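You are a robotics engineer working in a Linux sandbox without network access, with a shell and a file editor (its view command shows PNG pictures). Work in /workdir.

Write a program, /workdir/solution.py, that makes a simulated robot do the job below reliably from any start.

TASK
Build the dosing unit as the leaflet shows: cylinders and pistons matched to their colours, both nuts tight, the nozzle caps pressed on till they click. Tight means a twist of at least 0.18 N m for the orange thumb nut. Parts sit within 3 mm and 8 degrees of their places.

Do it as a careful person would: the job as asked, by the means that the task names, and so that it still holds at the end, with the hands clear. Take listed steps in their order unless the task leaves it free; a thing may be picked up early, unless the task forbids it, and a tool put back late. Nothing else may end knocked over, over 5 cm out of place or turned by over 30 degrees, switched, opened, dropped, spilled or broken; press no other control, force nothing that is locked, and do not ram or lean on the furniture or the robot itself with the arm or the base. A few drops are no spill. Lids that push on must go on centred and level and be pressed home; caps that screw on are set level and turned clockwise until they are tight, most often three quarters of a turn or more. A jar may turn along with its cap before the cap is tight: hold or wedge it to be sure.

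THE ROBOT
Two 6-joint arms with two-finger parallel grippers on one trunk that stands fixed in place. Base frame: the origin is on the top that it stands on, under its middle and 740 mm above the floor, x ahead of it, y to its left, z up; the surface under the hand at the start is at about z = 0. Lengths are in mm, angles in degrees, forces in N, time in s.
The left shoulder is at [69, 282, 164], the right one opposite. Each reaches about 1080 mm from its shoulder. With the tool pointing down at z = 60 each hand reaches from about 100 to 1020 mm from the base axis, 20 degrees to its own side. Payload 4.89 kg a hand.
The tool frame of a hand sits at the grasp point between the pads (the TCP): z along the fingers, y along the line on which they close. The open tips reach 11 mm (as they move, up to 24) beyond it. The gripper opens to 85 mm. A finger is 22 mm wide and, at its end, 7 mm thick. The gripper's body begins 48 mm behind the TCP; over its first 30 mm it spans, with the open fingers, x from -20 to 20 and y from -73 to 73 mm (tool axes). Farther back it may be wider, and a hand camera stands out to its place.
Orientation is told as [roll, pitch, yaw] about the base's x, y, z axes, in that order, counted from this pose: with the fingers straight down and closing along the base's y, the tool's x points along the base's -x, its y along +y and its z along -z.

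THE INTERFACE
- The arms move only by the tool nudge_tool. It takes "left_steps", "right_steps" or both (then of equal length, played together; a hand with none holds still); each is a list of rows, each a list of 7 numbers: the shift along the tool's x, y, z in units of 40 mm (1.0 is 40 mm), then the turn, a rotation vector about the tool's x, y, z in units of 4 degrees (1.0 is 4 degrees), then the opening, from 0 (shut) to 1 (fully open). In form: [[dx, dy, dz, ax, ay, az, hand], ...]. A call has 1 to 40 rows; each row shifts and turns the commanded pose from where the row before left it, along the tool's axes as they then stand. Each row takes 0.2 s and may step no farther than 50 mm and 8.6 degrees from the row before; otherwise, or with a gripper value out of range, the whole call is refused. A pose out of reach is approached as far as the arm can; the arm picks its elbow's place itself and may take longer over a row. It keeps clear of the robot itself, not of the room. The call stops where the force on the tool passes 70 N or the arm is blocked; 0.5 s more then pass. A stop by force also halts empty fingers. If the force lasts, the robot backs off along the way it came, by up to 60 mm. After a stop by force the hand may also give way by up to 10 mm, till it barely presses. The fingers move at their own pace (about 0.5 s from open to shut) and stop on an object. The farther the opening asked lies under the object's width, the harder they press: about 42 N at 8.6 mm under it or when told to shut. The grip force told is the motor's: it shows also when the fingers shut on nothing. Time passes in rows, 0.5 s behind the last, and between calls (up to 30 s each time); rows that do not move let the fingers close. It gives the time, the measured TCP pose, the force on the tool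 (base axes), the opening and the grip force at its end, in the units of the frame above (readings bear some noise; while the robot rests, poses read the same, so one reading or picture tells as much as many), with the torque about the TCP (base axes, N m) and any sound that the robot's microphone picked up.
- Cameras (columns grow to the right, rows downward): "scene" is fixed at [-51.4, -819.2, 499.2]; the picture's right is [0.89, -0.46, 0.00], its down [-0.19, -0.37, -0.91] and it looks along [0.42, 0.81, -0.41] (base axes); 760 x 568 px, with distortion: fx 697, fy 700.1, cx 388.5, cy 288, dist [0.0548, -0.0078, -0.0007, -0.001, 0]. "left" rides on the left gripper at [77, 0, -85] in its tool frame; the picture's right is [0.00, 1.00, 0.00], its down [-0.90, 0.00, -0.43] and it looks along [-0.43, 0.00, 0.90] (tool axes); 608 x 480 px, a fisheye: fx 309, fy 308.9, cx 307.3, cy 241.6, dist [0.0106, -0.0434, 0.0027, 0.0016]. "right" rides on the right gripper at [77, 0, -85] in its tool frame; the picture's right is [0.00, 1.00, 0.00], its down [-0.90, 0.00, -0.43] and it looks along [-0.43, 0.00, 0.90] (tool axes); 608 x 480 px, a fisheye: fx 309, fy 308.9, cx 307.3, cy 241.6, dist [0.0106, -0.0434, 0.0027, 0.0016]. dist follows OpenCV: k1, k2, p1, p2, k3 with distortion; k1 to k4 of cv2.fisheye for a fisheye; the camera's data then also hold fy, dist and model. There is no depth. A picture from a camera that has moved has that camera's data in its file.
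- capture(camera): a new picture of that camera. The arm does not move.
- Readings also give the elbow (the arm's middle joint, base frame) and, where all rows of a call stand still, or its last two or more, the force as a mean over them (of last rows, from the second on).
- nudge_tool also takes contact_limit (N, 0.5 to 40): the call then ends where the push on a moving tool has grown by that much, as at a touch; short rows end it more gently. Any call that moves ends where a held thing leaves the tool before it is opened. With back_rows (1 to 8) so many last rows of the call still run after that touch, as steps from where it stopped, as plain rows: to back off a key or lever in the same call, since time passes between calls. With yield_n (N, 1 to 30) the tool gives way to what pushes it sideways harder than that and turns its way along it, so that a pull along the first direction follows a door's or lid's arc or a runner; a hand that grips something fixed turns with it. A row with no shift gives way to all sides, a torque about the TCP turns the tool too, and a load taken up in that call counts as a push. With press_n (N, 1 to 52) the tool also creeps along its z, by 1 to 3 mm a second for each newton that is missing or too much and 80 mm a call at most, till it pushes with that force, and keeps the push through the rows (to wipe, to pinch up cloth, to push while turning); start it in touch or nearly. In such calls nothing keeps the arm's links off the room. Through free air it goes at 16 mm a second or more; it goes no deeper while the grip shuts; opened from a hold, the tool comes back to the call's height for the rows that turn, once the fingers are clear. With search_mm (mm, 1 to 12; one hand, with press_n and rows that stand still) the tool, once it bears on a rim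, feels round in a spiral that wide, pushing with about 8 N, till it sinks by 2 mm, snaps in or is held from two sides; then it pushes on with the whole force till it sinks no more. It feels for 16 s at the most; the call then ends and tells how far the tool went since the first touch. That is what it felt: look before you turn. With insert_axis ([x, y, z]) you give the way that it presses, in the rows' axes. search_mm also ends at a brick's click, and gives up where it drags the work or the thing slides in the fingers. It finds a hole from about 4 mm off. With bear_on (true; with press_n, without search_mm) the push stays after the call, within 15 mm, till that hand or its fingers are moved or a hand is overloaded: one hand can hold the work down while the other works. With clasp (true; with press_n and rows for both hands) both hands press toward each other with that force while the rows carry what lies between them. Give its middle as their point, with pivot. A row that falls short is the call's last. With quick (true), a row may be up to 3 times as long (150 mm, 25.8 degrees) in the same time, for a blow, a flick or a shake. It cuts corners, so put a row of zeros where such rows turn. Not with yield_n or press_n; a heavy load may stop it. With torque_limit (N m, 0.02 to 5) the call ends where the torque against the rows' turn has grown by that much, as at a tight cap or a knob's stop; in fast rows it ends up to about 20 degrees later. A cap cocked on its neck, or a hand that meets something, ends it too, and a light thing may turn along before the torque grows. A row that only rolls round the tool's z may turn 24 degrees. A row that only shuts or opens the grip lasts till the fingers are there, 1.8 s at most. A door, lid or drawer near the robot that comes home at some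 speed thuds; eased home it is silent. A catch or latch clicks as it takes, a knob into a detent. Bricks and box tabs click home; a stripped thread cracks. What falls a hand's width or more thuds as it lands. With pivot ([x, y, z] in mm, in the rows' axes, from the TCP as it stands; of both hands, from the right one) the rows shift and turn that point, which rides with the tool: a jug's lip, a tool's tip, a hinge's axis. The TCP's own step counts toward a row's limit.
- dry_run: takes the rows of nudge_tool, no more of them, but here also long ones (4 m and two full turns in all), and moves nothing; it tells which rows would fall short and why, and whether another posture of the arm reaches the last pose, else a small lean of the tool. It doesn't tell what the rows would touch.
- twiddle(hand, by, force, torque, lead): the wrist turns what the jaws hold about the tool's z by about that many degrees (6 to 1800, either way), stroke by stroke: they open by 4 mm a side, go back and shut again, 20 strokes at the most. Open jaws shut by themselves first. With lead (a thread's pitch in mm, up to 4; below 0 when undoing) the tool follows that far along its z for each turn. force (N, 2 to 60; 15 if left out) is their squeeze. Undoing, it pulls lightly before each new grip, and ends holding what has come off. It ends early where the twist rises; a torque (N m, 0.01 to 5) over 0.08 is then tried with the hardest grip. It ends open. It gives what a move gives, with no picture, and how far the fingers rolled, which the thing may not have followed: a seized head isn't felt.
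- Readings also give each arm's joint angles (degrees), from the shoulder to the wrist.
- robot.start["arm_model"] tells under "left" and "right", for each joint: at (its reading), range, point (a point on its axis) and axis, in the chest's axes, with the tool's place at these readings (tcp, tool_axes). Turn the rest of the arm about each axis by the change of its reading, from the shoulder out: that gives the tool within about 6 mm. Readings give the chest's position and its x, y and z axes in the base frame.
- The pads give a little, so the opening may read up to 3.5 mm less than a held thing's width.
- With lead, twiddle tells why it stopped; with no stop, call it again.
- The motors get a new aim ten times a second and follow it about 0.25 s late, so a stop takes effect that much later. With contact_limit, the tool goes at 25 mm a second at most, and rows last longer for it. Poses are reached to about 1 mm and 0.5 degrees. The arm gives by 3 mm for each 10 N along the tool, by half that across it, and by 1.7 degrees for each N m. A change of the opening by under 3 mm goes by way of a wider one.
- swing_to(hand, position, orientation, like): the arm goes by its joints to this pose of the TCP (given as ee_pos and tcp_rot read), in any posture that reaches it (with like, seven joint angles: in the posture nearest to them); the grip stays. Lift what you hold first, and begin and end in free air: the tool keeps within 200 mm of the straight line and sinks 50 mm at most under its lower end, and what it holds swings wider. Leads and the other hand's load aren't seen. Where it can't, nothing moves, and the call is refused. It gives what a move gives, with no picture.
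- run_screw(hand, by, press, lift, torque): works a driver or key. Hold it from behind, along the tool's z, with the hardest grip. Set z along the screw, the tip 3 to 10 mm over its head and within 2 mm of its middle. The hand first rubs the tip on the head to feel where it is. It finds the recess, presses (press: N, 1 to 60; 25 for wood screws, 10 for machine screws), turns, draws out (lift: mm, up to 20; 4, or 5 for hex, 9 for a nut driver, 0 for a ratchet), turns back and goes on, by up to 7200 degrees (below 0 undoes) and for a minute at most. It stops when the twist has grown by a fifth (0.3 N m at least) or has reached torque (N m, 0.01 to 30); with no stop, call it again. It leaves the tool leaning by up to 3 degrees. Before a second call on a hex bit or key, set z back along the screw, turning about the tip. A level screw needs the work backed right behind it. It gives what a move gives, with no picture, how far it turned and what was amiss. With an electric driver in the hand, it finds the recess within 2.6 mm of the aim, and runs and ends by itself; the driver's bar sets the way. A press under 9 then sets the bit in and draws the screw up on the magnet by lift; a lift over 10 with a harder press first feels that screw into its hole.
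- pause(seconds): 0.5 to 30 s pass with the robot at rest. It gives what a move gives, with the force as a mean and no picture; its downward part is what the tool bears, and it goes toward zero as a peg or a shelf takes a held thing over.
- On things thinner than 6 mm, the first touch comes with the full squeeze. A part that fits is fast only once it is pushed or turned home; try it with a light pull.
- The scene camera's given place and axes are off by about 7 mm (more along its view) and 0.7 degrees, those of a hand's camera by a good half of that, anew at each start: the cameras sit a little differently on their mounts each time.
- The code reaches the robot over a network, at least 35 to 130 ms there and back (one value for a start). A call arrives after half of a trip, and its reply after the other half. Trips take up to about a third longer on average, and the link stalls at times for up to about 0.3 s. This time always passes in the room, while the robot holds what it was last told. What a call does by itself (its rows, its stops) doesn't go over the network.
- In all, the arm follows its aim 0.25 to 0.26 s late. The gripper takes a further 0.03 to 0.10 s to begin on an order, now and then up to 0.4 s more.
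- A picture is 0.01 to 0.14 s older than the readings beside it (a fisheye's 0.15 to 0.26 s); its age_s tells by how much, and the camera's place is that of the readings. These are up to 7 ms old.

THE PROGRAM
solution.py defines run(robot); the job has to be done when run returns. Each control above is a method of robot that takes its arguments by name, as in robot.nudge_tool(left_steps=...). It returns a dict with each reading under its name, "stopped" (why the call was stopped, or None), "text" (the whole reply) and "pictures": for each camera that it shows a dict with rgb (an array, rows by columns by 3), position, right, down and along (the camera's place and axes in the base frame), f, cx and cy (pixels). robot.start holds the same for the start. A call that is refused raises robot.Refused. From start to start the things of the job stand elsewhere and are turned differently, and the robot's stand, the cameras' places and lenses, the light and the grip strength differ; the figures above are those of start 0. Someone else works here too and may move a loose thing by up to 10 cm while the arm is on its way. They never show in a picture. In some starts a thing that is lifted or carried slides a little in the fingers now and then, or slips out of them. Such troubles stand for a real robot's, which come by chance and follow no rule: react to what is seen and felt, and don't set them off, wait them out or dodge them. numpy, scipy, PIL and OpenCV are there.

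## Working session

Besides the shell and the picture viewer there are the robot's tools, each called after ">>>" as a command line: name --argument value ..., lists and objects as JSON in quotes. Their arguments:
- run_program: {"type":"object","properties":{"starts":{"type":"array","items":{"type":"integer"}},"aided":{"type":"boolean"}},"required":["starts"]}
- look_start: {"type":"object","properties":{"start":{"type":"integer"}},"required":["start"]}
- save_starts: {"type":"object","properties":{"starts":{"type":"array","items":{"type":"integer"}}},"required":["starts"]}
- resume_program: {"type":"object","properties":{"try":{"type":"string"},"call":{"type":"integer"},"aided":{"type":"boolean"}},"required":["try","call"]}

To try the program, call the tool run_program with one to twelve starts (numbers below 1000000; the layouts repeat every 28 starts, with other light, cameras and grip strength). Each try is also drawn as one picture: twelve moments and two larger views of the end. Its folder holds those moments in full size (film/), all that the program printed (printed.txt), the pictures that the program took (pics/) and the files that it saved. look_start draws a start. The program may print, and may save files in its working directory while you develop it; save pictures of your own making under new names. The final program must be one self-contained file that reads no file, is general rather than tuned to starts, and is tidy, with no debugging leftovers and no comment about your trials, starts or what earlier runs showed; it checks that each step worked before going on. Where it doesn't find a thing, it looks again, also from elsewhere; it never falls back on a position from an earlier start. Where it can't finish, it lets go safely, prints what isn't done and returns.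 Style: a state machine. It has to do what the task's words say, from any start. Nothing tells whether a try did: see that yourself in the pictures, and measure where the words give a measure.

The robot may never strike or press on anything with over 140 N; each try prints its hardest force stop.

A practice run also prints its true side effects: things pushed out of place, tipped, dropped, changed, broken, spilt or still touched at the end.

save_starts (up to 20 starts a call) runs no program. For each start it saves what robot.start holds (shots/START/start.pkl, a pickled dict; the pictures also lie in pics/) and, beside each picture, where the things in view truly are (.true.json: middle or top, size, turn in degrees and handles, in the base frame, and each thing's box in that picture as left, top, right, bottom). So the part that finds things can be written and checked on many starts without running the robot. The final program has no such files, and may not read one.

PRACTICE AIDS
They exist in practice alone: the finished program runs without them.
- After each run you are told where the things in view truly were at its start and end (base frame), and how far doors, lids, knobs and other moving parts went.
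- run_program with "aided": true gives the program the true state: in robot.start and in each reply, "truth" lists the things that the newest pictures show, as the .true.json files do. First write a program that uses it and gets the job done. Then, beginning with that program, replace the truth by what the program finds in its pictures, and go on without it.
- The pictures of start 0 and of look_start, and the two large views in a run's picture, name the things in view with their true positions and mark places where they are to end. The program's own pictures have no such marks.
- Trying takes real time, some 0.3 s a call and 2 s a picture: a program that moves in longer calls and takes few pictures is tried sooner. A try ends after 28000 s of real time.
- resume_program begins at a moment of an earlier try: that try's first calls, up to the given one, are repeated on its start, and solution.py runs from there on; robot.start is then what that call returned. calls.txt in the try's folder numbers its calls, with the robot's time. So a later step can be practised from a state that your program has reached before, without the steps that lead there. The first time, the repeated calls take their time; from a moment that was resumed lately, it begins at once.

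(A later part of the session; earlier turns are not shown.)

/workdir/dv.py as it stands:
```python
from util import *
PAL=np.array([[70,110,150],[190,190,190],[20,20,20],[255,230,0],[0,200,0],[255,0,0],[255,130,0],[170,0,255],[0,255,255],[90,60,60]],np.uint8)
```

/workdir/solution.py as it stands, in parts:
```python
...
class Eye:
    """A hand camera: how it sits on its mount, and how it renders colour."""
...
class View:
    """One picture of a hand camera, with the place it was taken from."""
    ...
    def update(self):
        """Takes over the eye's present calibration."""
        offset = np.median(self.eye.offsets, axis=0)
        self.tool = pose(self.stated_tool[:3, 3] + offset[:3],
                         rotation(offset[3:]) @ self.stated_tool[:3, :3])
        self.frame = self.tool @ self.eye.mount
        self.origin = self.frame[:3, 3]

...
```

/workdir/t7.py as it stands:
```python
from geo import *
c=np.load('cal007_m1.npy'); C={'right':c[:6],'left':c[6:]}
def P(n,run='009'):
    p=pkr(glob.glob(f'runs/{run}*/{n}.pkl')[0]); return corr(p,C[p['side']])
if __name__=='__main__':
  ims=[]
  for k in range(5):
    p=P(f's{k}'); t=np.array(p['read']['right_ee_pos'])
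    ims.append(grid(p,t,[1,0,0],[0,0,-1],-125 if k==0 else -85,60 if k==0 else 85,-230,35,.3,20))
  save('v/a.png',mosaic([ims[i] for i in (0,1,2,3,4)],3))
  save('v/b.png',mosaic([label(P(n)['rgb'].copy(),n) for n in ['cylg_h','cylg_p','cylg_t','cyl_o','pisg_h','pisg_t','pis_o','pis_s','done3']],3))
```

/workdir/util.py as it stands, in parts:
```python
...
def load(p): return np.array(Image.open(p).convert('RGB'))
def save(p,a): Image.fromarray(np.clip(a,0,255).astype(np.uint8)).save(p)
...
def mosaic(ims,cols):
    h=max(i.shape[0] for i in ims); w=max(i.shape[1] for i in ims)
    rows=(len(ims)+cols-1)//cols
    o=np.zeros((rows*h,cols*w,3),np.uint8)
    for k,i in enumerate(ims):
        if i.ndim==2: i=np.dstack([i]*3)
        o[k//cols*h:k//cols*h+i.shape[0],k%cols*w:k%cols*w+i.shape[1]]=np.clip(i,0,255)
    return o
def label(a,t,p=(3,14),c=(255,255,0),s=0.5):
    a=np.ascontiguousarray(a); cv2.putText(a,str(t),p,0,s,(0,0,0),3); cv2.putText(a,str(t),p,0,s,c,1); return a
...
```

>>> run_program --starts '[2802,2805,2808,2813,2825,2827]' --aided true

```text
start 2802: the program ran to its end; ended at 71 s after 48 calls; force stops 0; side effects: none; picture: runs/012_start2802/film.png
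truly, at the start (base frame, mm): red pump cylinder middle [269.0, 383.0, 28.0], turned -133.0 degrees; red piston middle [371.0, -215.0, 36.0], turned 133.0 degrees; filling nozzle middle [368.0, 46.0, 8.0], turned 14.0 degrees; green pump cylinder middle [222.0, 44.0, 28.0], turned -64.0 degrees; green piston middle [115.0, -113.0, 36.0], turned 24.0 degrees; filling nozzle middle [453.0, -293.0, 8.0], turned 160.0 degrees; yellow pump cylinder middle [434.0, 370.0, 28.0], turned 161.0 degrees; yellow piston middle [373.0, -168.0, 36.0], turned -39.0 degrees; filling nozzle middle [25.0, -130.0, 8.0], turned -126.0 degrees; black drive bar middle [167.0, 100.0, 16.0], turned -90.0 degrees; purple nozzle cap middle [208.0, -9.0, 8.0], turned 21.0 degrees; purple nozzle cap middle [192.0, -155.0, 8.0], turned 102.0 degrees; purple nozzle cap middle [365.0, -94.0, 8.0], turned -42.0 degrees; orange thumb nut middle [303.0, 241.0, 9.0], turned 17.0 degrees; orange thumb nut middle [319.0, 314.0, 9.0], turned 153.0 degrees; leaflet middle [514.0, 20.0, 133.0], turned -86.0 degrees
truly, at the end (base frame, mm): red pump cylinder middle [269.0, 383.0, 28.0], turned -133.0 degrees; red piston middle [371.0, -215.0, 36.0], turned 133.0 degrees; filling nozzle middle [368.0, 46.0, 8.0], turned 14.0 degrees; green pump cylinder middle [222.0, 44.0, 28.0], turned -64.0 degrees; green piston middle [115.0, -113.0, 36.0], turned 24.0 degrees; filling nozzle middle [453.0, -293.0, 8.0], turned 160.0 degrees; yellow pump cylinder middle [434.0, 370.0, 28.0], turned 161.0 degrees; yellow piston middle [373.0, -168.0, 36.0], turned -39.0 degrees; filling nozzle middle [25.0, -130.0, 8.0], turned -126.0 degrees; black drive bar middle [167.0, 100.0, 16.0], turned -90.0 degrees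; purple nozzle cap middle [208.0, -9.0, 8.0], turned 21.0 degrees; purple nozzle cap middle [192.0, -155.0, 8.0], turned 102.0 degrees; purple nozzle cap middle [365.0, -94.0, 8.0], turned -42.0 degrees; orange thumb nut middle [303.0, 241.0, 9.0], turned 17.0 degrees; orange thumb nut middle [319.0, 314.0, 9.0], turned 153.0 degrees; leaflet middle [536.0, -620.0, 133.0], turned -90.0 degrees

start 2805: the program ran to its end; ended at 73 s after 48 calls; force stops 0; side effects: none; picture: runs/012_start2805/film.png
truly, at the start (base frame, mm): red pump cylinder middle [322.0, 130.0, 28.0], turned 153.0 degrees; red piston middle [324.0, -128.0, 36.0], turned 11.0 degrees; filling nozzle middle [461.0, -85.0, 27.0], turned -62.0 degrees; green pump cylinder middle [385.0, 132.0, 28.0], turned 54.0 degrees; green piston middle [286.0, -175.0, 36.0], turned -44.0 degrees; filling nozzle middle [266.0, -360.0, 8.0], turned 92.0 degrees; yellow pump cylinder middle [336.0, 334.0, 28.0], turned 179.0 degrees; yellow piston middle [210.0, -132.0, 36.0], turned -93.0 degrees; filling nozzle middle [477.0, -307.0, 8.0], turned -38.0 degrees; black drive bar middle [240.0, 51.0, 16.0], turned -78.0 degrees; purple nozzle cap middle [161.0, -189.0, 8.0], turned -80.0 degrees; purple nozzle cap middle [234.0, -188.0, 8.0], turned 8.0 degrees; purple nozzle cap middle [225.0, -263.0, 8.0], turned -79.0 degrees; orange thumb nut middle [532.0, 276.0, 9.0], turned -80.0 degrees; orange thumb nut middle [316.0, 205.0, 9.0], turned -117.0 degrees; leaflet middle [621.0, -49.0, 133.0], turned -89.0 degrees
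truly, at the end (base frame, mm): red pump cylinder middle [322.0, 130.0, 28.0], turned 153.0 degrees; red piston middle [324.0, -128.0, 36.0], turned 11.0 degrees; filling nozzle middle [461.0, -85.0, 27.0], turned -62.0 degrees; green pump cylinder middle [385.0, 132.0, 28.0], turned 54.0 degrees; green piston middle [286.0, -175.0, 36.0], turned -44.0 degrees; filling nozzle middle [266.0, -360.0, 8.0], turned 92.0 degrees; yellow pump cylinder middle [336.0, 334.0, 28.0], turned 179.0 degrees; yellow piston middle [210.0, -132.0, 36.0], turned -93.0 degrees; filling nozzle middle [477.0, -307.0, 8.0], turned -38.0 degrees; black drive bar middle [240.0, 51.0, 16.0], turned -78.0 degrees; purple nozzle cap middle [161.0, -189.0, 8.0], turned -80.0 degrees; purple nozzle cap middle [234.0, -188.0, 8.0], turned 8.0 degrees; purple nozzle cap middle [225.0, -263.0, 8.0], turned -79.0 degrees; orange thumb nut middle [532.0, 276.0, 9.0], turned -80.0 degrees; orange thumb nut middle [316.0, 205.0, 9.0], turned -117.0 degrees; worn roller middle [427.0, -470.0, 11.0], turned 90.0 degrees

start 2808: the program ran to its end; ended at 72 s after 48 calls; force stops 0; side effects: none; picture: runs/012_start2808/film.png
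truly, at the start (base frame, mm): red pump cylinder middle [298.0, 192.0, 28.0], turned 78.0 degrees; red piston middle [401.0, -136.0, 36.0], turned 96.0 degrees; filling nozzle middle [414.0, -272.0, 8.0], turned 157.0 degrees; green pump cylinder middle [53.0, 115.0, 28.0], turned 81.0 degrees; green piston middle [371.0, -28.0, 36.0], turned 156.0 degrees; filling nozzle middle [402.0, -23.0, 8.0], turned 76.0 degrees; yellow pump cylinder middle [222.0, 37.0, 28.0], turned 90.0 degrees; yellow piston middle [84.0, 31.0, 36.0], turned 131.0 degrees; filling nozzle middle [201.0, -156.0, 8.0], turned 0.0 degrees; black drive bar middle [143.0, 86.0, 16.0], turned -89.0 degrees; purple nozzle cap middle [228.0, -84.0, 8.0], turned 67.0 degrees; purple nozzle cap middle [412.0, 94.0, 8.0], turned 27.0 degrees; purple nozzle cap middle [392.0, -210.0, 8.0], turned -79.0 degrees; orange thumb nut middle [386.0, 38.0, 9.0], turned -34.0 degrees; orange thumb nut middle [260.0, 273.0, 9.0], turned 87.0 degrees; leaflet middle [536.0, 40.0, 133.0], turned -90.0 degrees
truly, at the end (base frame, mm): red pump cylinder middle [298.0, 192.0, 28.0], turned 78.0 degrees; red piston middle [401.0, -136.0, 36.0], turned 96.0 degrees; filling nozzle middle [414.0, -272.0, 8.0], turned 157.0 degrees; green pump cylinder middle [53.0, 115.0, 28.0], turned 81.0 degrees; green piston middle [371.0, -28.0, 36.0], turned 156.0 degrees; filling nozzle middle [402.0, -23.0, 8.0], turned 76.0 degrees; yellow pump cylinder middle [222.0, 37.0, 28.0], turned 90.0 degrees; yellow piston middle [84.0, 31.0, 36.0], turned 131.0 degrees; filling nozzle middle [201.0, -156.0, 8.0], turned 0.0 degrees; black drive bar middle [143.0, 86.0, 16.0], turned -89.0 degrees; purple nozzle cap middle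 [228.0, -84.0, 8.0], turned 67.0 degrees; purple nozzle cap middle [412.0, 94.0, 8.0], turned 27.0 degrees; purple nozzle cap middle [392.0, -210.0, 8.0], turned -79.0 degrees; orange thumb nut middle [386.0, 38.0, 9.0], turned -34.0 degrees; orange thumb nut middle [260.0, 273.0, 9.0], turned 87.0 degrees; leaflet middle [536.0, -620.0, 133.0], turned -90.0 degrees

start 2813: the program ran to its end; ended at 71 s after 48 calls; force stops 0; side effects: none; picture: runs/012_start2813/film.png
truly, at the start (base frame, mm): red pump cylinder middle [549.0, 200.0, 28.0], turned 63.0 degrees; red piston middle [235.0, -297.0, 36.0], turned 14.0 degrees; filling nozzle middle [448.0, -397.0, 8.0], turned 168.0 degrees; green pump cylinder middle [114.0, 33.0, 28.0], turned 114.0 degrees; green piston middle [74.0, -277.0, 10.0], turned 23.0 degrees; filling nozzle middle [160.0, -243.0, 8.0], turned 139.0 degrees; yellow pump cylinder middle [358.0, 259.0, 28.0], turned 109.0 degrees; yellow piston middle [430.0, -254.0, 36.0], turned 157.0 degrees; filling nozzle middle [179.0, -168.0, 8.0], turned 177.0 degrees; black drive bar middle [254.0, 5.0, 16.0], turned -108.0 degrees; purple nozzle cap middle [140.0, -77.0, 8.0], turned 50.0 degrees; purple nozzle cap middle [441.0, -196.0, 8.0], turned -74.0 degrees; purple nozzle cap middle [173.0, 20.0, 8.0], turned 154.0 degrees; orange thumb nut middle [200.0, 199.0, 9.0], turned -119.0 degrees; orange thumb nut middle [439.0, -105.0, 9.0], turned -124.0 degrees; leaflet middle [586.0, -110.0, 133.0], turned -90.0 degrees
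truly, at the end (base frame, mm): red pump cylinder middle [549.0, 200.0, 28.0], turned 63.0 degrees; red piston middle [235.0, -297.0, 36.0], turned 14.0 degrees; filling nozzle middle [448.0, -397.0, 8.0], turned 168.0 degrees; green pump cylinder middle [114.0, 33.0, 28.0], turned 114.0 degrees; green piston middle [74.0, -277.0, 10.0], turned 23.0 degrees; filling nozzle middle [160.0, -243.0, 8.0], turned 139.0 degrees; yellow pump cylinder middle [358.0, 259.0, 28.0], turned 109.0 degrees; yellow piston middle [430.0, -254.0, 36.0], turned 157.0 degrees; filling nozzle middle [179.0, -168.0, 8.0], turned 177.0 degrees; black drive bar middle [254.0, 5.0, 16.0], turned -108.0 degrees; purple nozzle cap middle [140.0, -77.0, 8.0], turned 50.0 degrees; purple nozzle cap middle [441.0, -196.0, 8.0], turned -74.0 degrees; purple nozzle cap middle [173.0, 20.0, 8.0], turned 154.0 degrees; orange thumb nut middle [200.0, 199.0, 9.0], turned -119.0 degrees; orange thumb nut middle [439.0, -105.0, 9.0], turned -124.0 degrees; worn roller middle [377.0, -520.0, 11.0], turned 90.0 degrees

start 2825: the program ran to its end; ended at 76 s after 48 calls; force stops 0; side effects: none; picture: runs/012_start2825/film.png
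truly, at the start (base frame, mm): red pump cylinder middle [480.0, 117.0, 28.0], turned 119.0 degrees; red piston middle [481.0, -226.0, 36.0], turned 25.0 degrees; filling nozzle middle [293.0, -85.0, 8.0], turned 107.0 degrees; green pump cylinder middle [430.0, 213.0, 28.0], turned 155.0 degrees; green piston middle [485.0, -95.0, 36.0], turned 82.0 degrees; filling nozzle middle [322.0, 23.0, 8.0], turned 12.0 degrees; yellow pump cylinder middle [476.0, -30.0, 28.0], turned -4.0 degrees; yellow piston middle [243.0, -154.0, 36.0], turned -134.0 degrees; filling nozzle middle [370.0, -84.0, 8.0], turned -79.0 degrees; black drive bar middle [236.0, 61.0, 16.0], turned -105.0 degrees; purple nozzle cap middle [406.0, 269.0, 8.0], turned 87.0 degrees; purple nozzle cap middle [325.0, -233.0, 8.0], turned -19.0 degrees; purple nozzle cap middle [319.0, -269.0, 8.0], turned -81.0 degrees; orange thumb nut middle [503.0, 373.0, 9.0], turned 19.0 degrees; orange thumb nut middle [438.0, 334.0, 9.0], turned 89.0 degrees; leaflet middle [619.0, 3.0, 133.0], turned -90.0 degrees
truly, at the end (base frame, mm): red pump cylinder middle [480.0, 117.0, 28.0], turned 119.0 degrees; red piston middle [481.0, -226.0, 36.0], turned 25.0 degrees; filling nozzle middle [293.0, -85.0, 8.0], turned 107.0 degrees; green pump cylinder middle [430.0, 213.0, 28.0], turned 155.0 degrees; green piston middle [485.0, -95.0, 36.0], turned 82.0 degrees; filling nozzle middle [322.0, 23.0, 8.0], turned 12.0 degrees; yellow pump cylinder middle [476.0, -30.0, 28.0], turned -4.0 degrees; yellow piston middle [243.0, -154.0, 36.0], turned -134.0 degrees; filling nozzle middle [370.0, -84.0, 8.0], turned -79.0 degrees; black drive bar middle [236.0, 61.0, 16.0], turned -105.0 degrees; purple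 nozzle cap middle [406.0, 269.0, 8.0], turned 87.0 degrees; purple nozzle cap middle [325.0, -233.0, 8.0], turned -19.0 degrees; purple nozzle cap middle [319.0, -269.0, 8.0], turned -81.0 degrees; orange thumb nut middle [503.0, 373.0, 9.0], turned 19.0 degrees; orange thumb nut middle [438.0, 334.0, 9.0], turned 89.0 degrees; blue rotor disc middle [397.0, -450.0, 4.0], turned 90.0 degrees

start 2827: the program ran to its end; ended at 70 s after 48 calls; force stops 0; side effects: none; picture: runs/012_start2827/film.png
truly, at the start (base frame, mm): red pump cylinder middle [285.0, 116.0, 28.0], turned 128.0 degrees; red piston middle [236.0, -313.0, 36.0], turned -18.0 degrees; filling nozzle middle [201.0, -432.0, 8.0], turned -137.0 degrees; green pump cylinder middle [272.0, -45.0, 28.0], turned -78.0 degrees; green piston middle [265.0, -188.0, 36.0], turned -133.0 degrees; filling nozzle middle [447.0, -405.0, 8.0], turned 16.0 degrees; yellow pump cylinder middle [97.0, -21.0, 28.0], turned -130.0 degrees; yellow piston middle [133.0, -141.0, 36.0], turned 67.0 degrees; filling nozzle middle [94.0, -251.0, 8.0], turned -110.0 degrees; black drive bar middle [212.0, -50.0, 16.0], turned -90.0 degrees; purple nozzle cap middle [117.0, 32.0, 8.0], turned 106.0 degrees; purple nozzle cap middle [193.0, -322.0, 8.0], turned 37.0 degrees; purple nozzle cap middle [159.0, -68.0, 8.0], turned 60.0 degrees; orange thumb nut middle [230.0, 137.0, 9.0], turned -160.0 degrees; orange thumb nut middle [381.0, 46.0, 9.0], turned -8.0 degrees; leaflet middle [568.0, -144.0, 133.0], turned -92.0 degrees
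truly, at the end (base frame, mm): red pump cylinder middle [285.0, 116.0, 28.0], turned 128.0 degrees; red piston middle [236.0, -313.0, 36.0], turned -18.0 degrees; filling nozzle middle [201.0, -432.0, 8.0], turned -137.0 degrees; green pump cylinder middle [272.0, -45.0, 28.0], turned -78.0 degrees; green piston middle [265.0, -188.0, 36.0], turned -133.0 degrees; filling nozzle middle [447.0, -405.0, 8.0], turned 16.0 degrees; yellow pump cylinder middle [97.0, -21.0, 28.0], turned -130.0 degrees; yellow piston middle [133.0, -141.0, 36.0], turned 67.0 degrees; black drive bar middle [212.0, -50.0, 16.0], turned -90.0 degrees; purple nozzle cap middle [117.0, 32.0, 8.0], turned 106.0 degrees; purple nozzle cap middle [193.0, -322.0, 8.0], turned 37.0 degrees; purple nozzle cap middle [159.0, -68.0, 8.0], turned 60.0 degrees; orange thumb nut middle [230.0, 137.0, 9.0], turned -160.0 degrees; orange thumb nut middle [381.0, 46.0, 9.0], turned -8.0 degrees; worn roller middle [377.0, -520.0, 11.0], turned 90.0 degrees; roller middle [417.0, -460.0, 11.0], turned 90.0 degrees
```

```bash
cd /workdir; for d in runs/*_start28*; do echo $d; cat $d/log.txt; done
```

```text
runs/012_start2802
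left {3: (array([318., -20.,  28.]), np.float32(0.98653203)), 4: (array([318.,  34.,  28.]), np.float32(0.93333334)), 5: (array([318.,  88.,  28.]), np.float32(0.98333335))}
right {3: (array([326., -18.,  28.]), np.float32(0.95303035)), 4: (array([326.,  34.,  28.]), np.float32(0.9277778)), 5: (array([328.,  88.,  28.]), np.float32(0.9821549))}
time 71.3 1797964096.5251744 1797964190.5907958
runs/012_start2805
left {3: (array([ 420., -110.,   28.]), np.float32(0.8956229)), 4: (array([420., -56.,  28.]), np.float32(0.98333335)), 5: (array([420.,  -2.,  28.]), np.float32(0.9877105))}
right {3: (array([ 418., -112.,   28.]), np.float32(0.929293)), 4: (array([418., -58.,  28.]), np.float32(0.9444445)), 5: (array([418.,  -4.,  28.]), np.float32(0.973064))}
time 72.5 1797964098.2500978 1797964190.4148698
runs/012_start2808
left {3: (array([318., -10.,  28.]), np.float32(0.9686869)), 4: (array([318.,  44.,  28.]), np.float32(0.9111111)), 5: (array([318.,  98.,  28.]), np.float32(0.9888889))}
STOP t: 39.4
left_ee_pos: [394.4, 501.6, 403.1]
left_tcp_rot: [-0.2, 0.0, 30.2]
left_force: [0.2, 0.1, 0.2]
left_mean force: [-0.23, 0.54, -0.06]
left_wrist_torque: [-0.01, 0.02, 0.02]
left_finger_gap: 85.2
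left_grasp_force: 0.1
left_joint angles: [-36.8, -22.8, 0.0, 99.6, 76.8, 89.8, -6.6]
left_elbow: [-66.4, 314.4, 556.7]
right_ee_pos: [400.0, -500.1, 398.2]
right_tcp_rot: [0.1, -0.1, -29.7]
right_force: [0.3, -0.7, -0.8]
right_mean force: [-0.47, -0.3, -0.17]
right_wrist_torque: [0.03, -0.01, 0.01]
right_finger_gap: 85.3
right_grasp_force: 0.0
right_joint angles: [-35.9, -22.3, 0.0, 100.1, 77.9, 89.9, -6.2]
right_elbow: [-68.1, -320.8, 557.5]
left joints allow a turn about the tool's z of: [160.0, -180.0]
chest position: [0.2, 0.1, 163.9]
chest axes: [[1.0, 0.0, 0.0], [0.0, 1.0, 0.0], [0.0, 0.0, 1.0]]
right {3: (array([324., -12.,  28.]), np.float32(0.9631313)), 4: (array([324.,  42.,  28.]), np.float32(0.8888889)), 5: (array([326.,  96.,  28.]), np.float32(0.94309765))}
time 71.9 1797964124.6963255 1797964213.2630274
runs/012_start2813
left {3: (array([ 370., -152.,   28.]), np.float32(0.8585859)), 4: (array([ 370., -100.,   28.]), np.float32(0.93333334)), 5: (array([370., -48.,  28.]), np.float32(0.97659934))}
right {3: (array([ 374., -170.,   28.]), np.float32(0.94276094)), 4: (array([ 374., -116.,   28.]), np.float32(0.9166667)), 5: (array([374., -62.,  28.]), np.float32(0.95976436))}
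time 70.6 1797964095.5856118 1797964188.6333258
runs/012_start2825
STOP t: 13.0
left_ee_pos: [475.6, 339.7, 327.9]
left_tcp_rot: [-0.1, 0.0, -0.2]
left_force: [0.0, -0.1, -0.3]
left_mean force: [0.94, -0.58, 0.09]
left_wrist_torque: [0.02, 0.02, 0.02]
left_finger_gap: 85.1
left_grasp_force: 0.0
left_joint angles: [-7.6, -12.3, 0.0, 103.7, 91.3, 89.9, -7.7]
left_elbow: [-31.4, 399.1, 581.1]
right_ee_pos: [399.9, -499.4, 399.1]
right_tcp_rot: [-0.1, -0.1, -29.8]
right_force: [-0.8, -0.2, 0.8]
right_mean force: [0.01, -0.18, 0.05]
right_wrist_torque: [-0.03, -0.01, 0.0]
right_finger_gap: 85.2
right_grasp_force: 0.0
right_joint angles: [-35.7, -22.2, 0.0, 99.9, 77.8, 90.1, -5.9]
right_elbow: [-68.2, -320.8, 559.6]
left joints allow a turn about the tool's z of: [160.0, -180.0]
chest position: [0.1, 0.1, 164.2]
chest axes: [[1.0, -0.0001, 0.0], [0.0001, 1.0, 0.0], [0.0, 0.0, 1.0]]
STOP t: 15.4
left_ee_pos: [465.2, 111.6, 331.8]
left_tcp_rot: [0.0, 0.1, 0.4]
left_force: [0.2, 0.3, -0.6]
left_mean force: [-0.46, -0.82, 0.14]
left_wrist_torque: [-0.02, -0.01, -0.03]
left_finger_gap: 85.1
left_grasp_force: 0.2
left_joint angles: [22.0, 0.0, 0.0, 92.2, 92.1, 90.0, 22.3]
left_elbow: [56.6, 413.8, 587.9]
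right_ee_pos: [399.8, -499.6, 399.1]
right_tcp_rot: [-0.1, -0.1, -29.8]
right_force: [0.0, 0.3, -1.0]
right_mean force: [0.19, 0.16, 0.04]
right_wrist_torque: [-0.03, 0.0, 0.0]
right_finger_gap: 85.2
right_grasp_force: 0.1
right_joint angles: [-35.7, -22.3, 0.0, 99.9, 77.8, 90.1, -5.9]
right_elbow: [-66.5, -318.6, 556.3]
left joints allow a turn about the tool's z of: [190.0, -150.0]
chest position: [0.1, 0.1, 164.2]
chest axes: [[1.0, 0.0, 0.0], [0.0, 1.0, 0.0], [0.0, 0.0, 1.0]]
left {3: (array([426., -18.,  28.]), np.float32(0.9102694)), 4: (array([424.,  36.,  28.]), np.float32(0.8833333)), 5: (array([426.,  88.,  28.]), np.float32(0.9429293))}
right {3: (array([424., -16.,  28.]), np.float32(0.8989899)), 4: (array([424.,  38.,  28.]), np.float32(0.9232323)), 5: (array([424.,  90.,  28.]), np.float32(0.9607744))}
time 75.6 1797964121.7978423 1797964212.7933297
runs/012_start2827
left {3: (array([ 376., -164.,   28.]), np.float32(0.8754209)), 4: (array([ 376., -112.,   28.]), np.float32(0.93333334)), 5: (array([376., -58.,  28.]), np.float32(0.8488216))}
right {3: (array([ 380., -164.,   28.]), np.float32(0.9855219)), 4: (array([ 380., -110.,   28.]), np.float32(0.9388889)), 5: (array([380., -56.,  28.]), np.float32(0.9777778))}
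time 70.2 1797964097.2808704 1797964186.9637587
```

```bash
cd /workdir && cat >> dv.py <<'EOF'
import importlib, sys
def views(S, run, tags=None):
    "rebuilds the views of a run with module S"
    d=glob.glob(f'runs/{run}*')[0]
    fs=sorted((f for f in glob.glob(d+'/pics/*.png') if not os.path.basename(f).startswith('000_')), key=lambda f:int(os.path.basename(f).split('_')[0]))
    M=[json.loads(l) for l in open(d+'/meta.jsonl')]
    eyes={'left':S.Eye(),'right':S.Eye()}; out=[]
    for f,m in zip(fs,M):
        if tags and m['tag'] not in tags: continue
        p=json.load(open(f[:-3]+'json')); p['rgb']=load(f)
        v=S.View(eyes[m['side']],p,np.array(m['tool']),m['gap']); v.meta=m; v.side=m['side']; v.rgb=p['rgb']; out.append(v)
    for v in out: v.update()
    return out
EOF
python3 -c "
import solution as S
from dv import *
V=views(S,'012_start2827')
print(len(V))
save('v/a.png',mosaic([label(v.image.clip(0,255).astype(np.uint8),(i,v.side)) for i,v in enumerate(V)][10:20]+[V[4].rgb,V[3].rgb],4))
print(V[0].meta['truth'])
"
```

```text
20
[{'name': 'red pump cylinder', 'centre': [285.0, 116.0, 28.0], 'size': [30.0, 30.0, 56.0], 'yaw': 128.0, 'tilt': 0, 'foot_top_z': [0.0, 56.0]}, {'name': 'red piston', 'centre': [236.0, -313.0, 36.0], 'size': [22.0, 22.0, 71.0], 'yaw': -18.0, 'tilt': 0, 'foot_top_z': [0.0, 71.0]}, {'name': 'filling nozzle', 'centre': [201.0, -432.0, 8.0], 'size': [16.0, 16.0, 59.0], 'yaw': -137.0, 'tilt': 90, 'foot_top_z': [0.0, 16.0]}, {'name': 'green pump cylinder', 'centre': [272.0, -45.0, 28.0], 'size': [30.0, 30.0, 56.0], 'yaw': -78.0, 'tilt': 0, 'foot_top_z': [0.0, 56.0]}, {'name': 'green piston', 'centre': [265.0, -188.0, 36.0], 'size': [22.0, 22.0, 71.0], 'yaw': -133.0, 'tilt': 0, 'foot_top_z': [0.0, 71.0]}, {'name': 'filling nozzle',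 'centre': [447.0, -405.0, 8.0], 'size': [16.0, 16.0, 59.0], 'yaw': 16.0, 'tilt': 90, 'foot_top_z': [0.0, 16.0]}, {'name': 'yellow pump cylinder', 'centre': [97.0, -21.0, 28.0], 'size': [30.0, 30.0, 56.0], 'yaw': -130.0, 'tilt': 0, 'foot_top_z': [0.0, 56.0]}, {'name': 'yellow piston', 'centre': [133.0, -141.0, 36.0], 'size': [22.0, 22.0, 71.0], 'yaw': 67.0, 'tilt': 0, 'foot_top_z': [0.0, 71.0]}, {'name': 'filling nozzle', 'centre': [94.0, -251.0, 8.0], 'size': [16.0, 16.0, 59.0], 'yaw': -110.0, 'tilt': 90, 'foot_top_z': [0.0, 16.0]}, {'name': 'black drive bar', 'centre': [212.0, -50.0, 16.0], 'size': [224.0, 26.0, 8.0], 'yaw': -90.0, 'tilt': 0, 'foot_top_z': [12.0, 20.0]}, {'name': 'purple nozzle cap', 'centre': [117.0, 32.0, 8.0], 'size': [16.0, 16.0, 16.0], 'yaw': 106.0, 'tilt': 0, 'foot_top_z': [0.0, 16.0]}, {'name': 'purple nozzle cap', 'centre': [193.0, -322.0, 8.0], 'size': [16.0, 16.0, 16.0], 'yaw': 37.0, 'tilt': 0, 'foot_top_z': [0.0, 16.0]}, {'name': 'purple nozzle cap', 'centre': [159.0, -68.0, 8.0], 'size': [16.0, 16.0, 16.0], 'yaw': 60.0, 'tilt': 0, 'foot_top_z': [0.0, 16.0]}, {'name': 'orange thumb nut', 'centre': [230.0, 137.0, 9.0], 'size': [28.0, 28.0, 18.0], 'yaw': -160.0, 'tilt': 0, 'foot_top_z': [0.0, 18.0]}, {'name': 'orange thumb nut', 'centre': [381.0, 46.0, 9.0], 'size': [28.0, 28.0, 18.0], 'yaw': -8.0, 'tilt': 0, 'foot_top_z': [0.0, 18.0]}, {'name': 'worn roller', 'centre': [377.0, -520.0, 11.0], 'size': [17.0, 17.0, 22.0], 'yaw': 90.0, 'tilt': 0, 'foot_top_z': [0.0, 22.0]}]
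```

View /workdir/v/a.png

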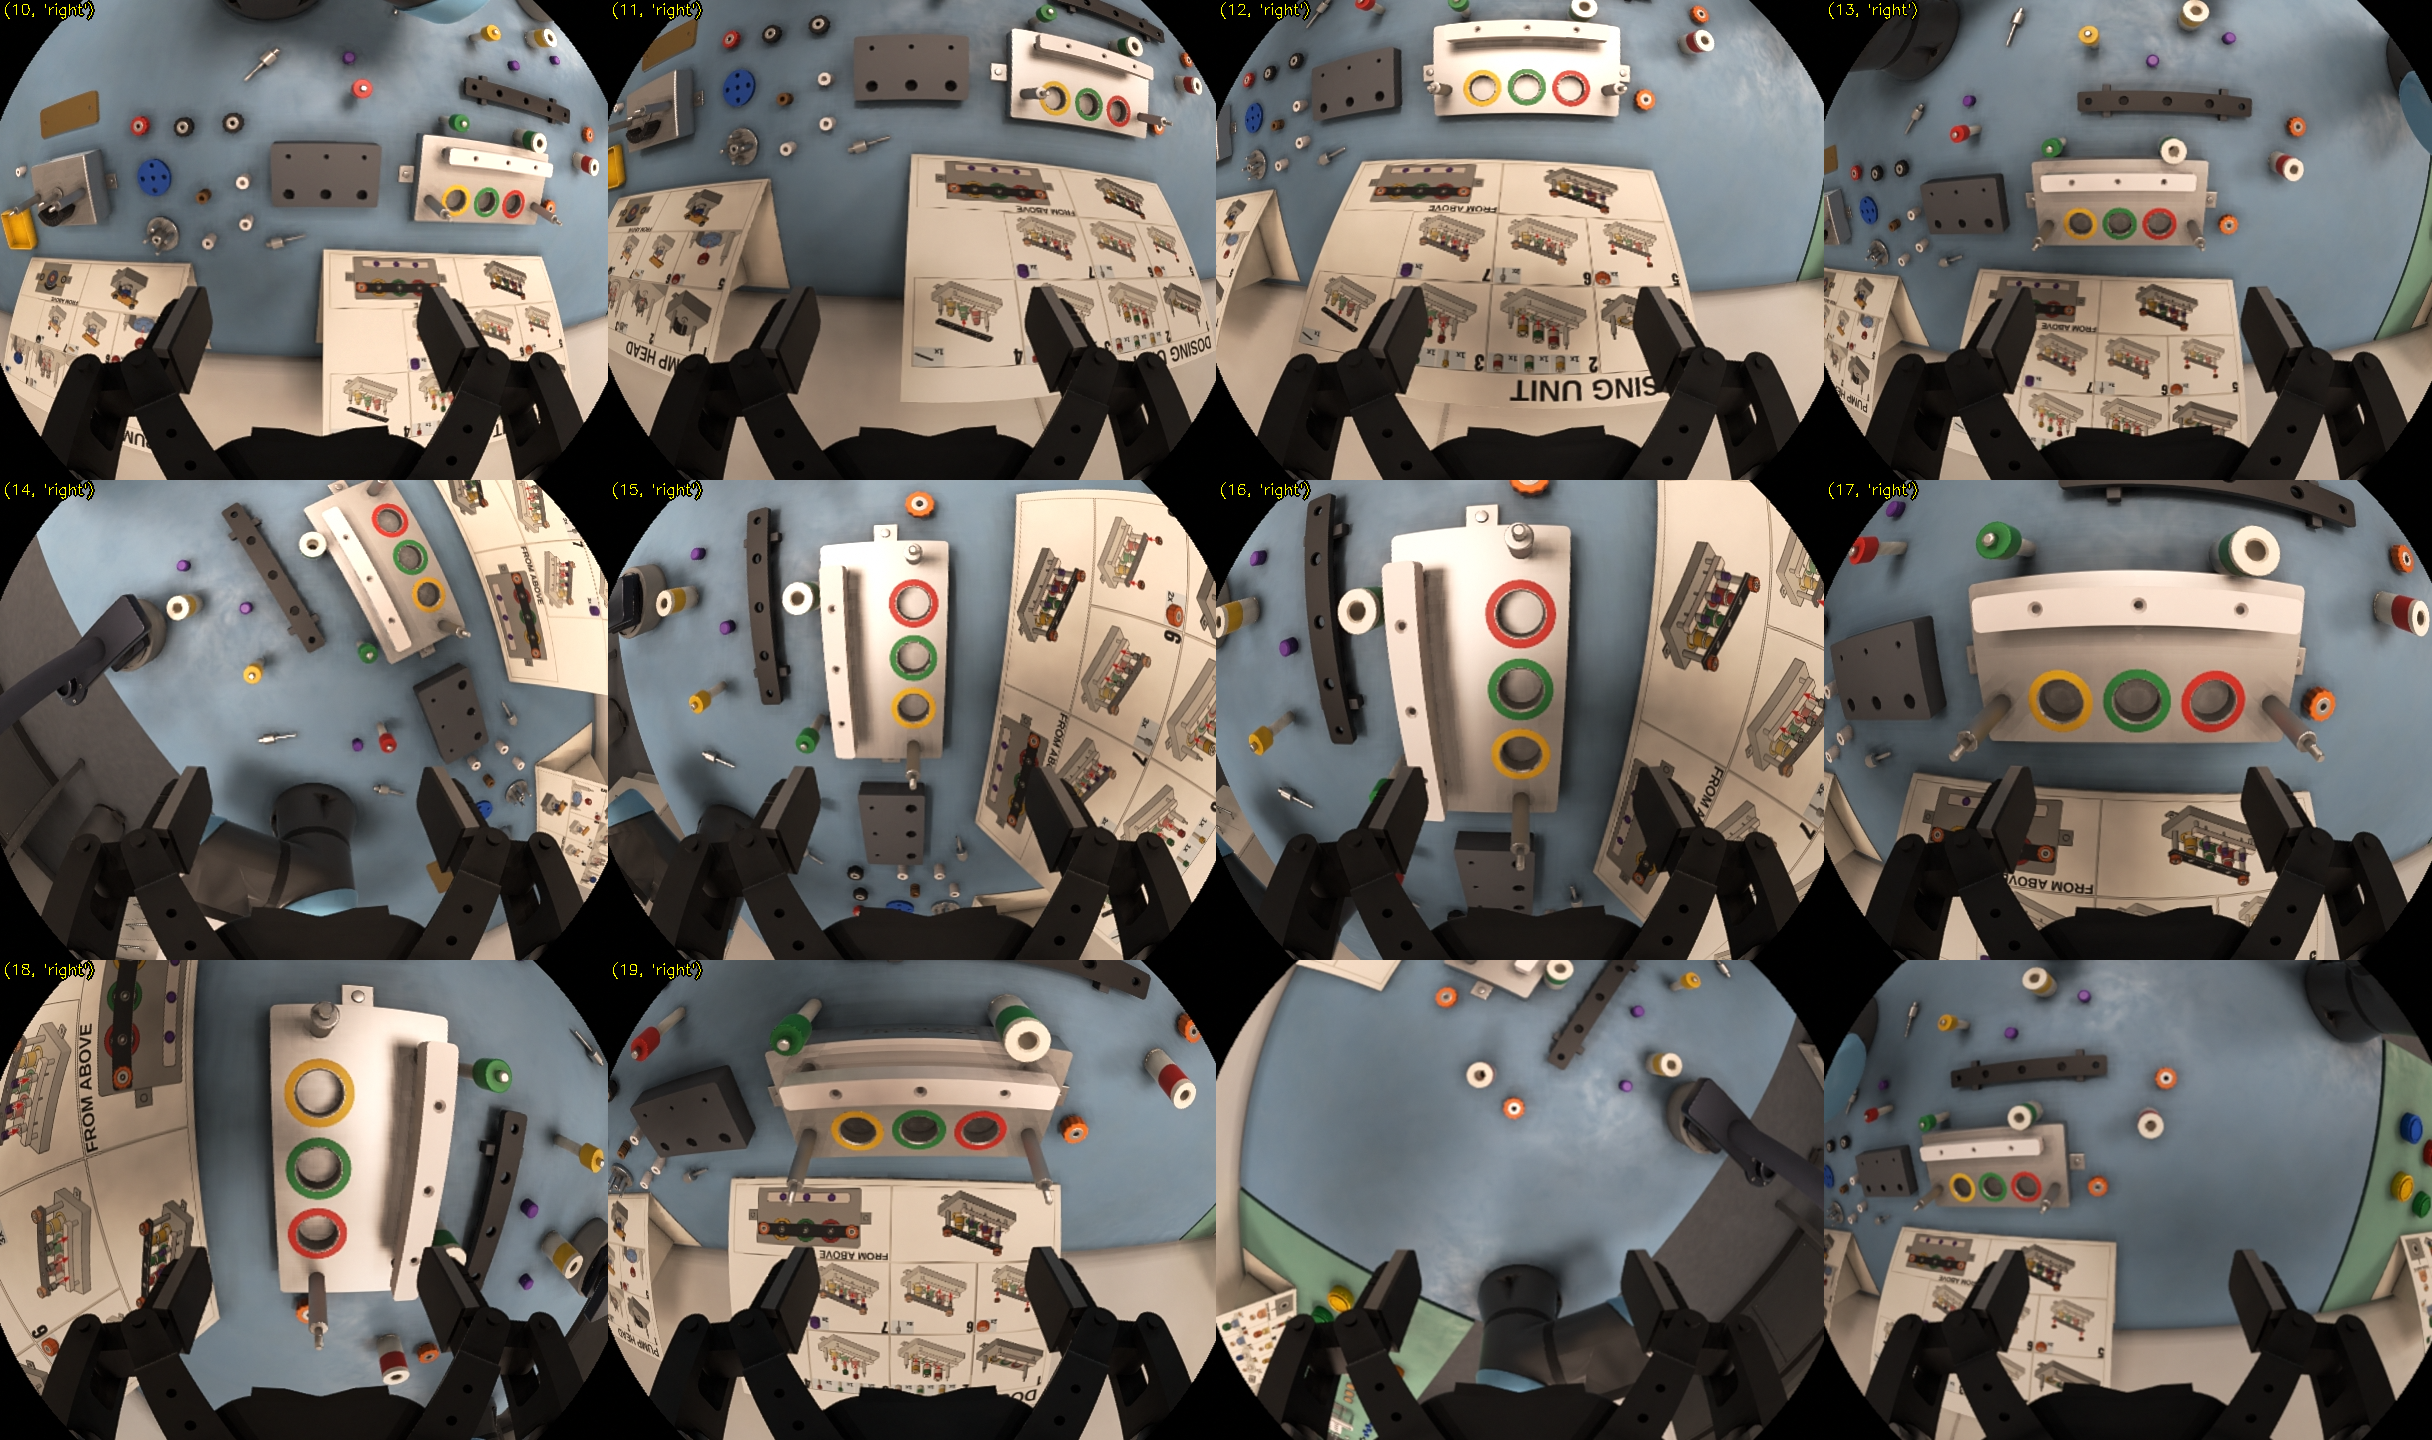

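```bash
cd /workdir && ls runs/009_start0 runs/010_start0 | tr '\n' ' '; python3 -c "
from t7 import *
ims=[]
p=P('cylg_p'); ims.append(up(p['rgb'][170:380,220:400],3))
p=P('pisg_p'); ims.append(up(p['rgb'][170:380,220:400],3))
p=P('nut1_p','010'); ims.append(up(p['rgb'][170:380,220:400],3))
p=P('cap_p','011'); ims.append(up(p['rgb'][170:380,220:400],3))
p=P('cylg_t'); ims.append(up(p['rgb'][170:380,220:400],3))
p=P('pisg_t'); ims.append(up(p['rgb'][170:380,220:400],3))
p=P('n45_p','011'); ims.append(up(p['rgb'][170:380,220:400],3))
p=P('n45_t','011'); ims.append(up(p['rgb'][170:380,220:400],3))
save('v/a.png',mosaic(ims,4))
"
```

```text
runs/009_start0: calls.txt cyl_o.pkl cyl_s.pkl cylg_h.pkl cylg_p.pkl cylg_t.pkl cylr_h.pkl cylr_p.pkl cylr_t.pkl cyly_h.pkl cyly_p.pkl cyly_t.pkl done3.pkl film film.png log.txt pics pis_o.pkl pis_s.pkl pisg_h.pkl pisg_p.pkl pisg_t.pkl pisr_h.pkl pisr_p.pkl pisr_t.pkl pisy_h.pkl pisy_p.pkl pisy_t.pkl printed.txt s0.pkl s1.pkl s2.pkl s3.pkl s4.pkl solution.py  runs/010_start0: bar_d.pkl bar_h.pkl bar_p.pkl bar_t.pkl calls.txt film film.png log.txt nut1_d.pkl nut1_h.pkl nut1_p.pkl nut1_t.pkl nut1_w0.pkl nut1_w1.pkl nut1_w2.pkl nut1_w3.pkl nut1_w4.pkl nut2_d.pkl nut2_h.pkl nut2_p.pkl nut2_t.pkl nut2_w0.pkl nut2_w1.pkl pics printed.txt solution.py 
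```

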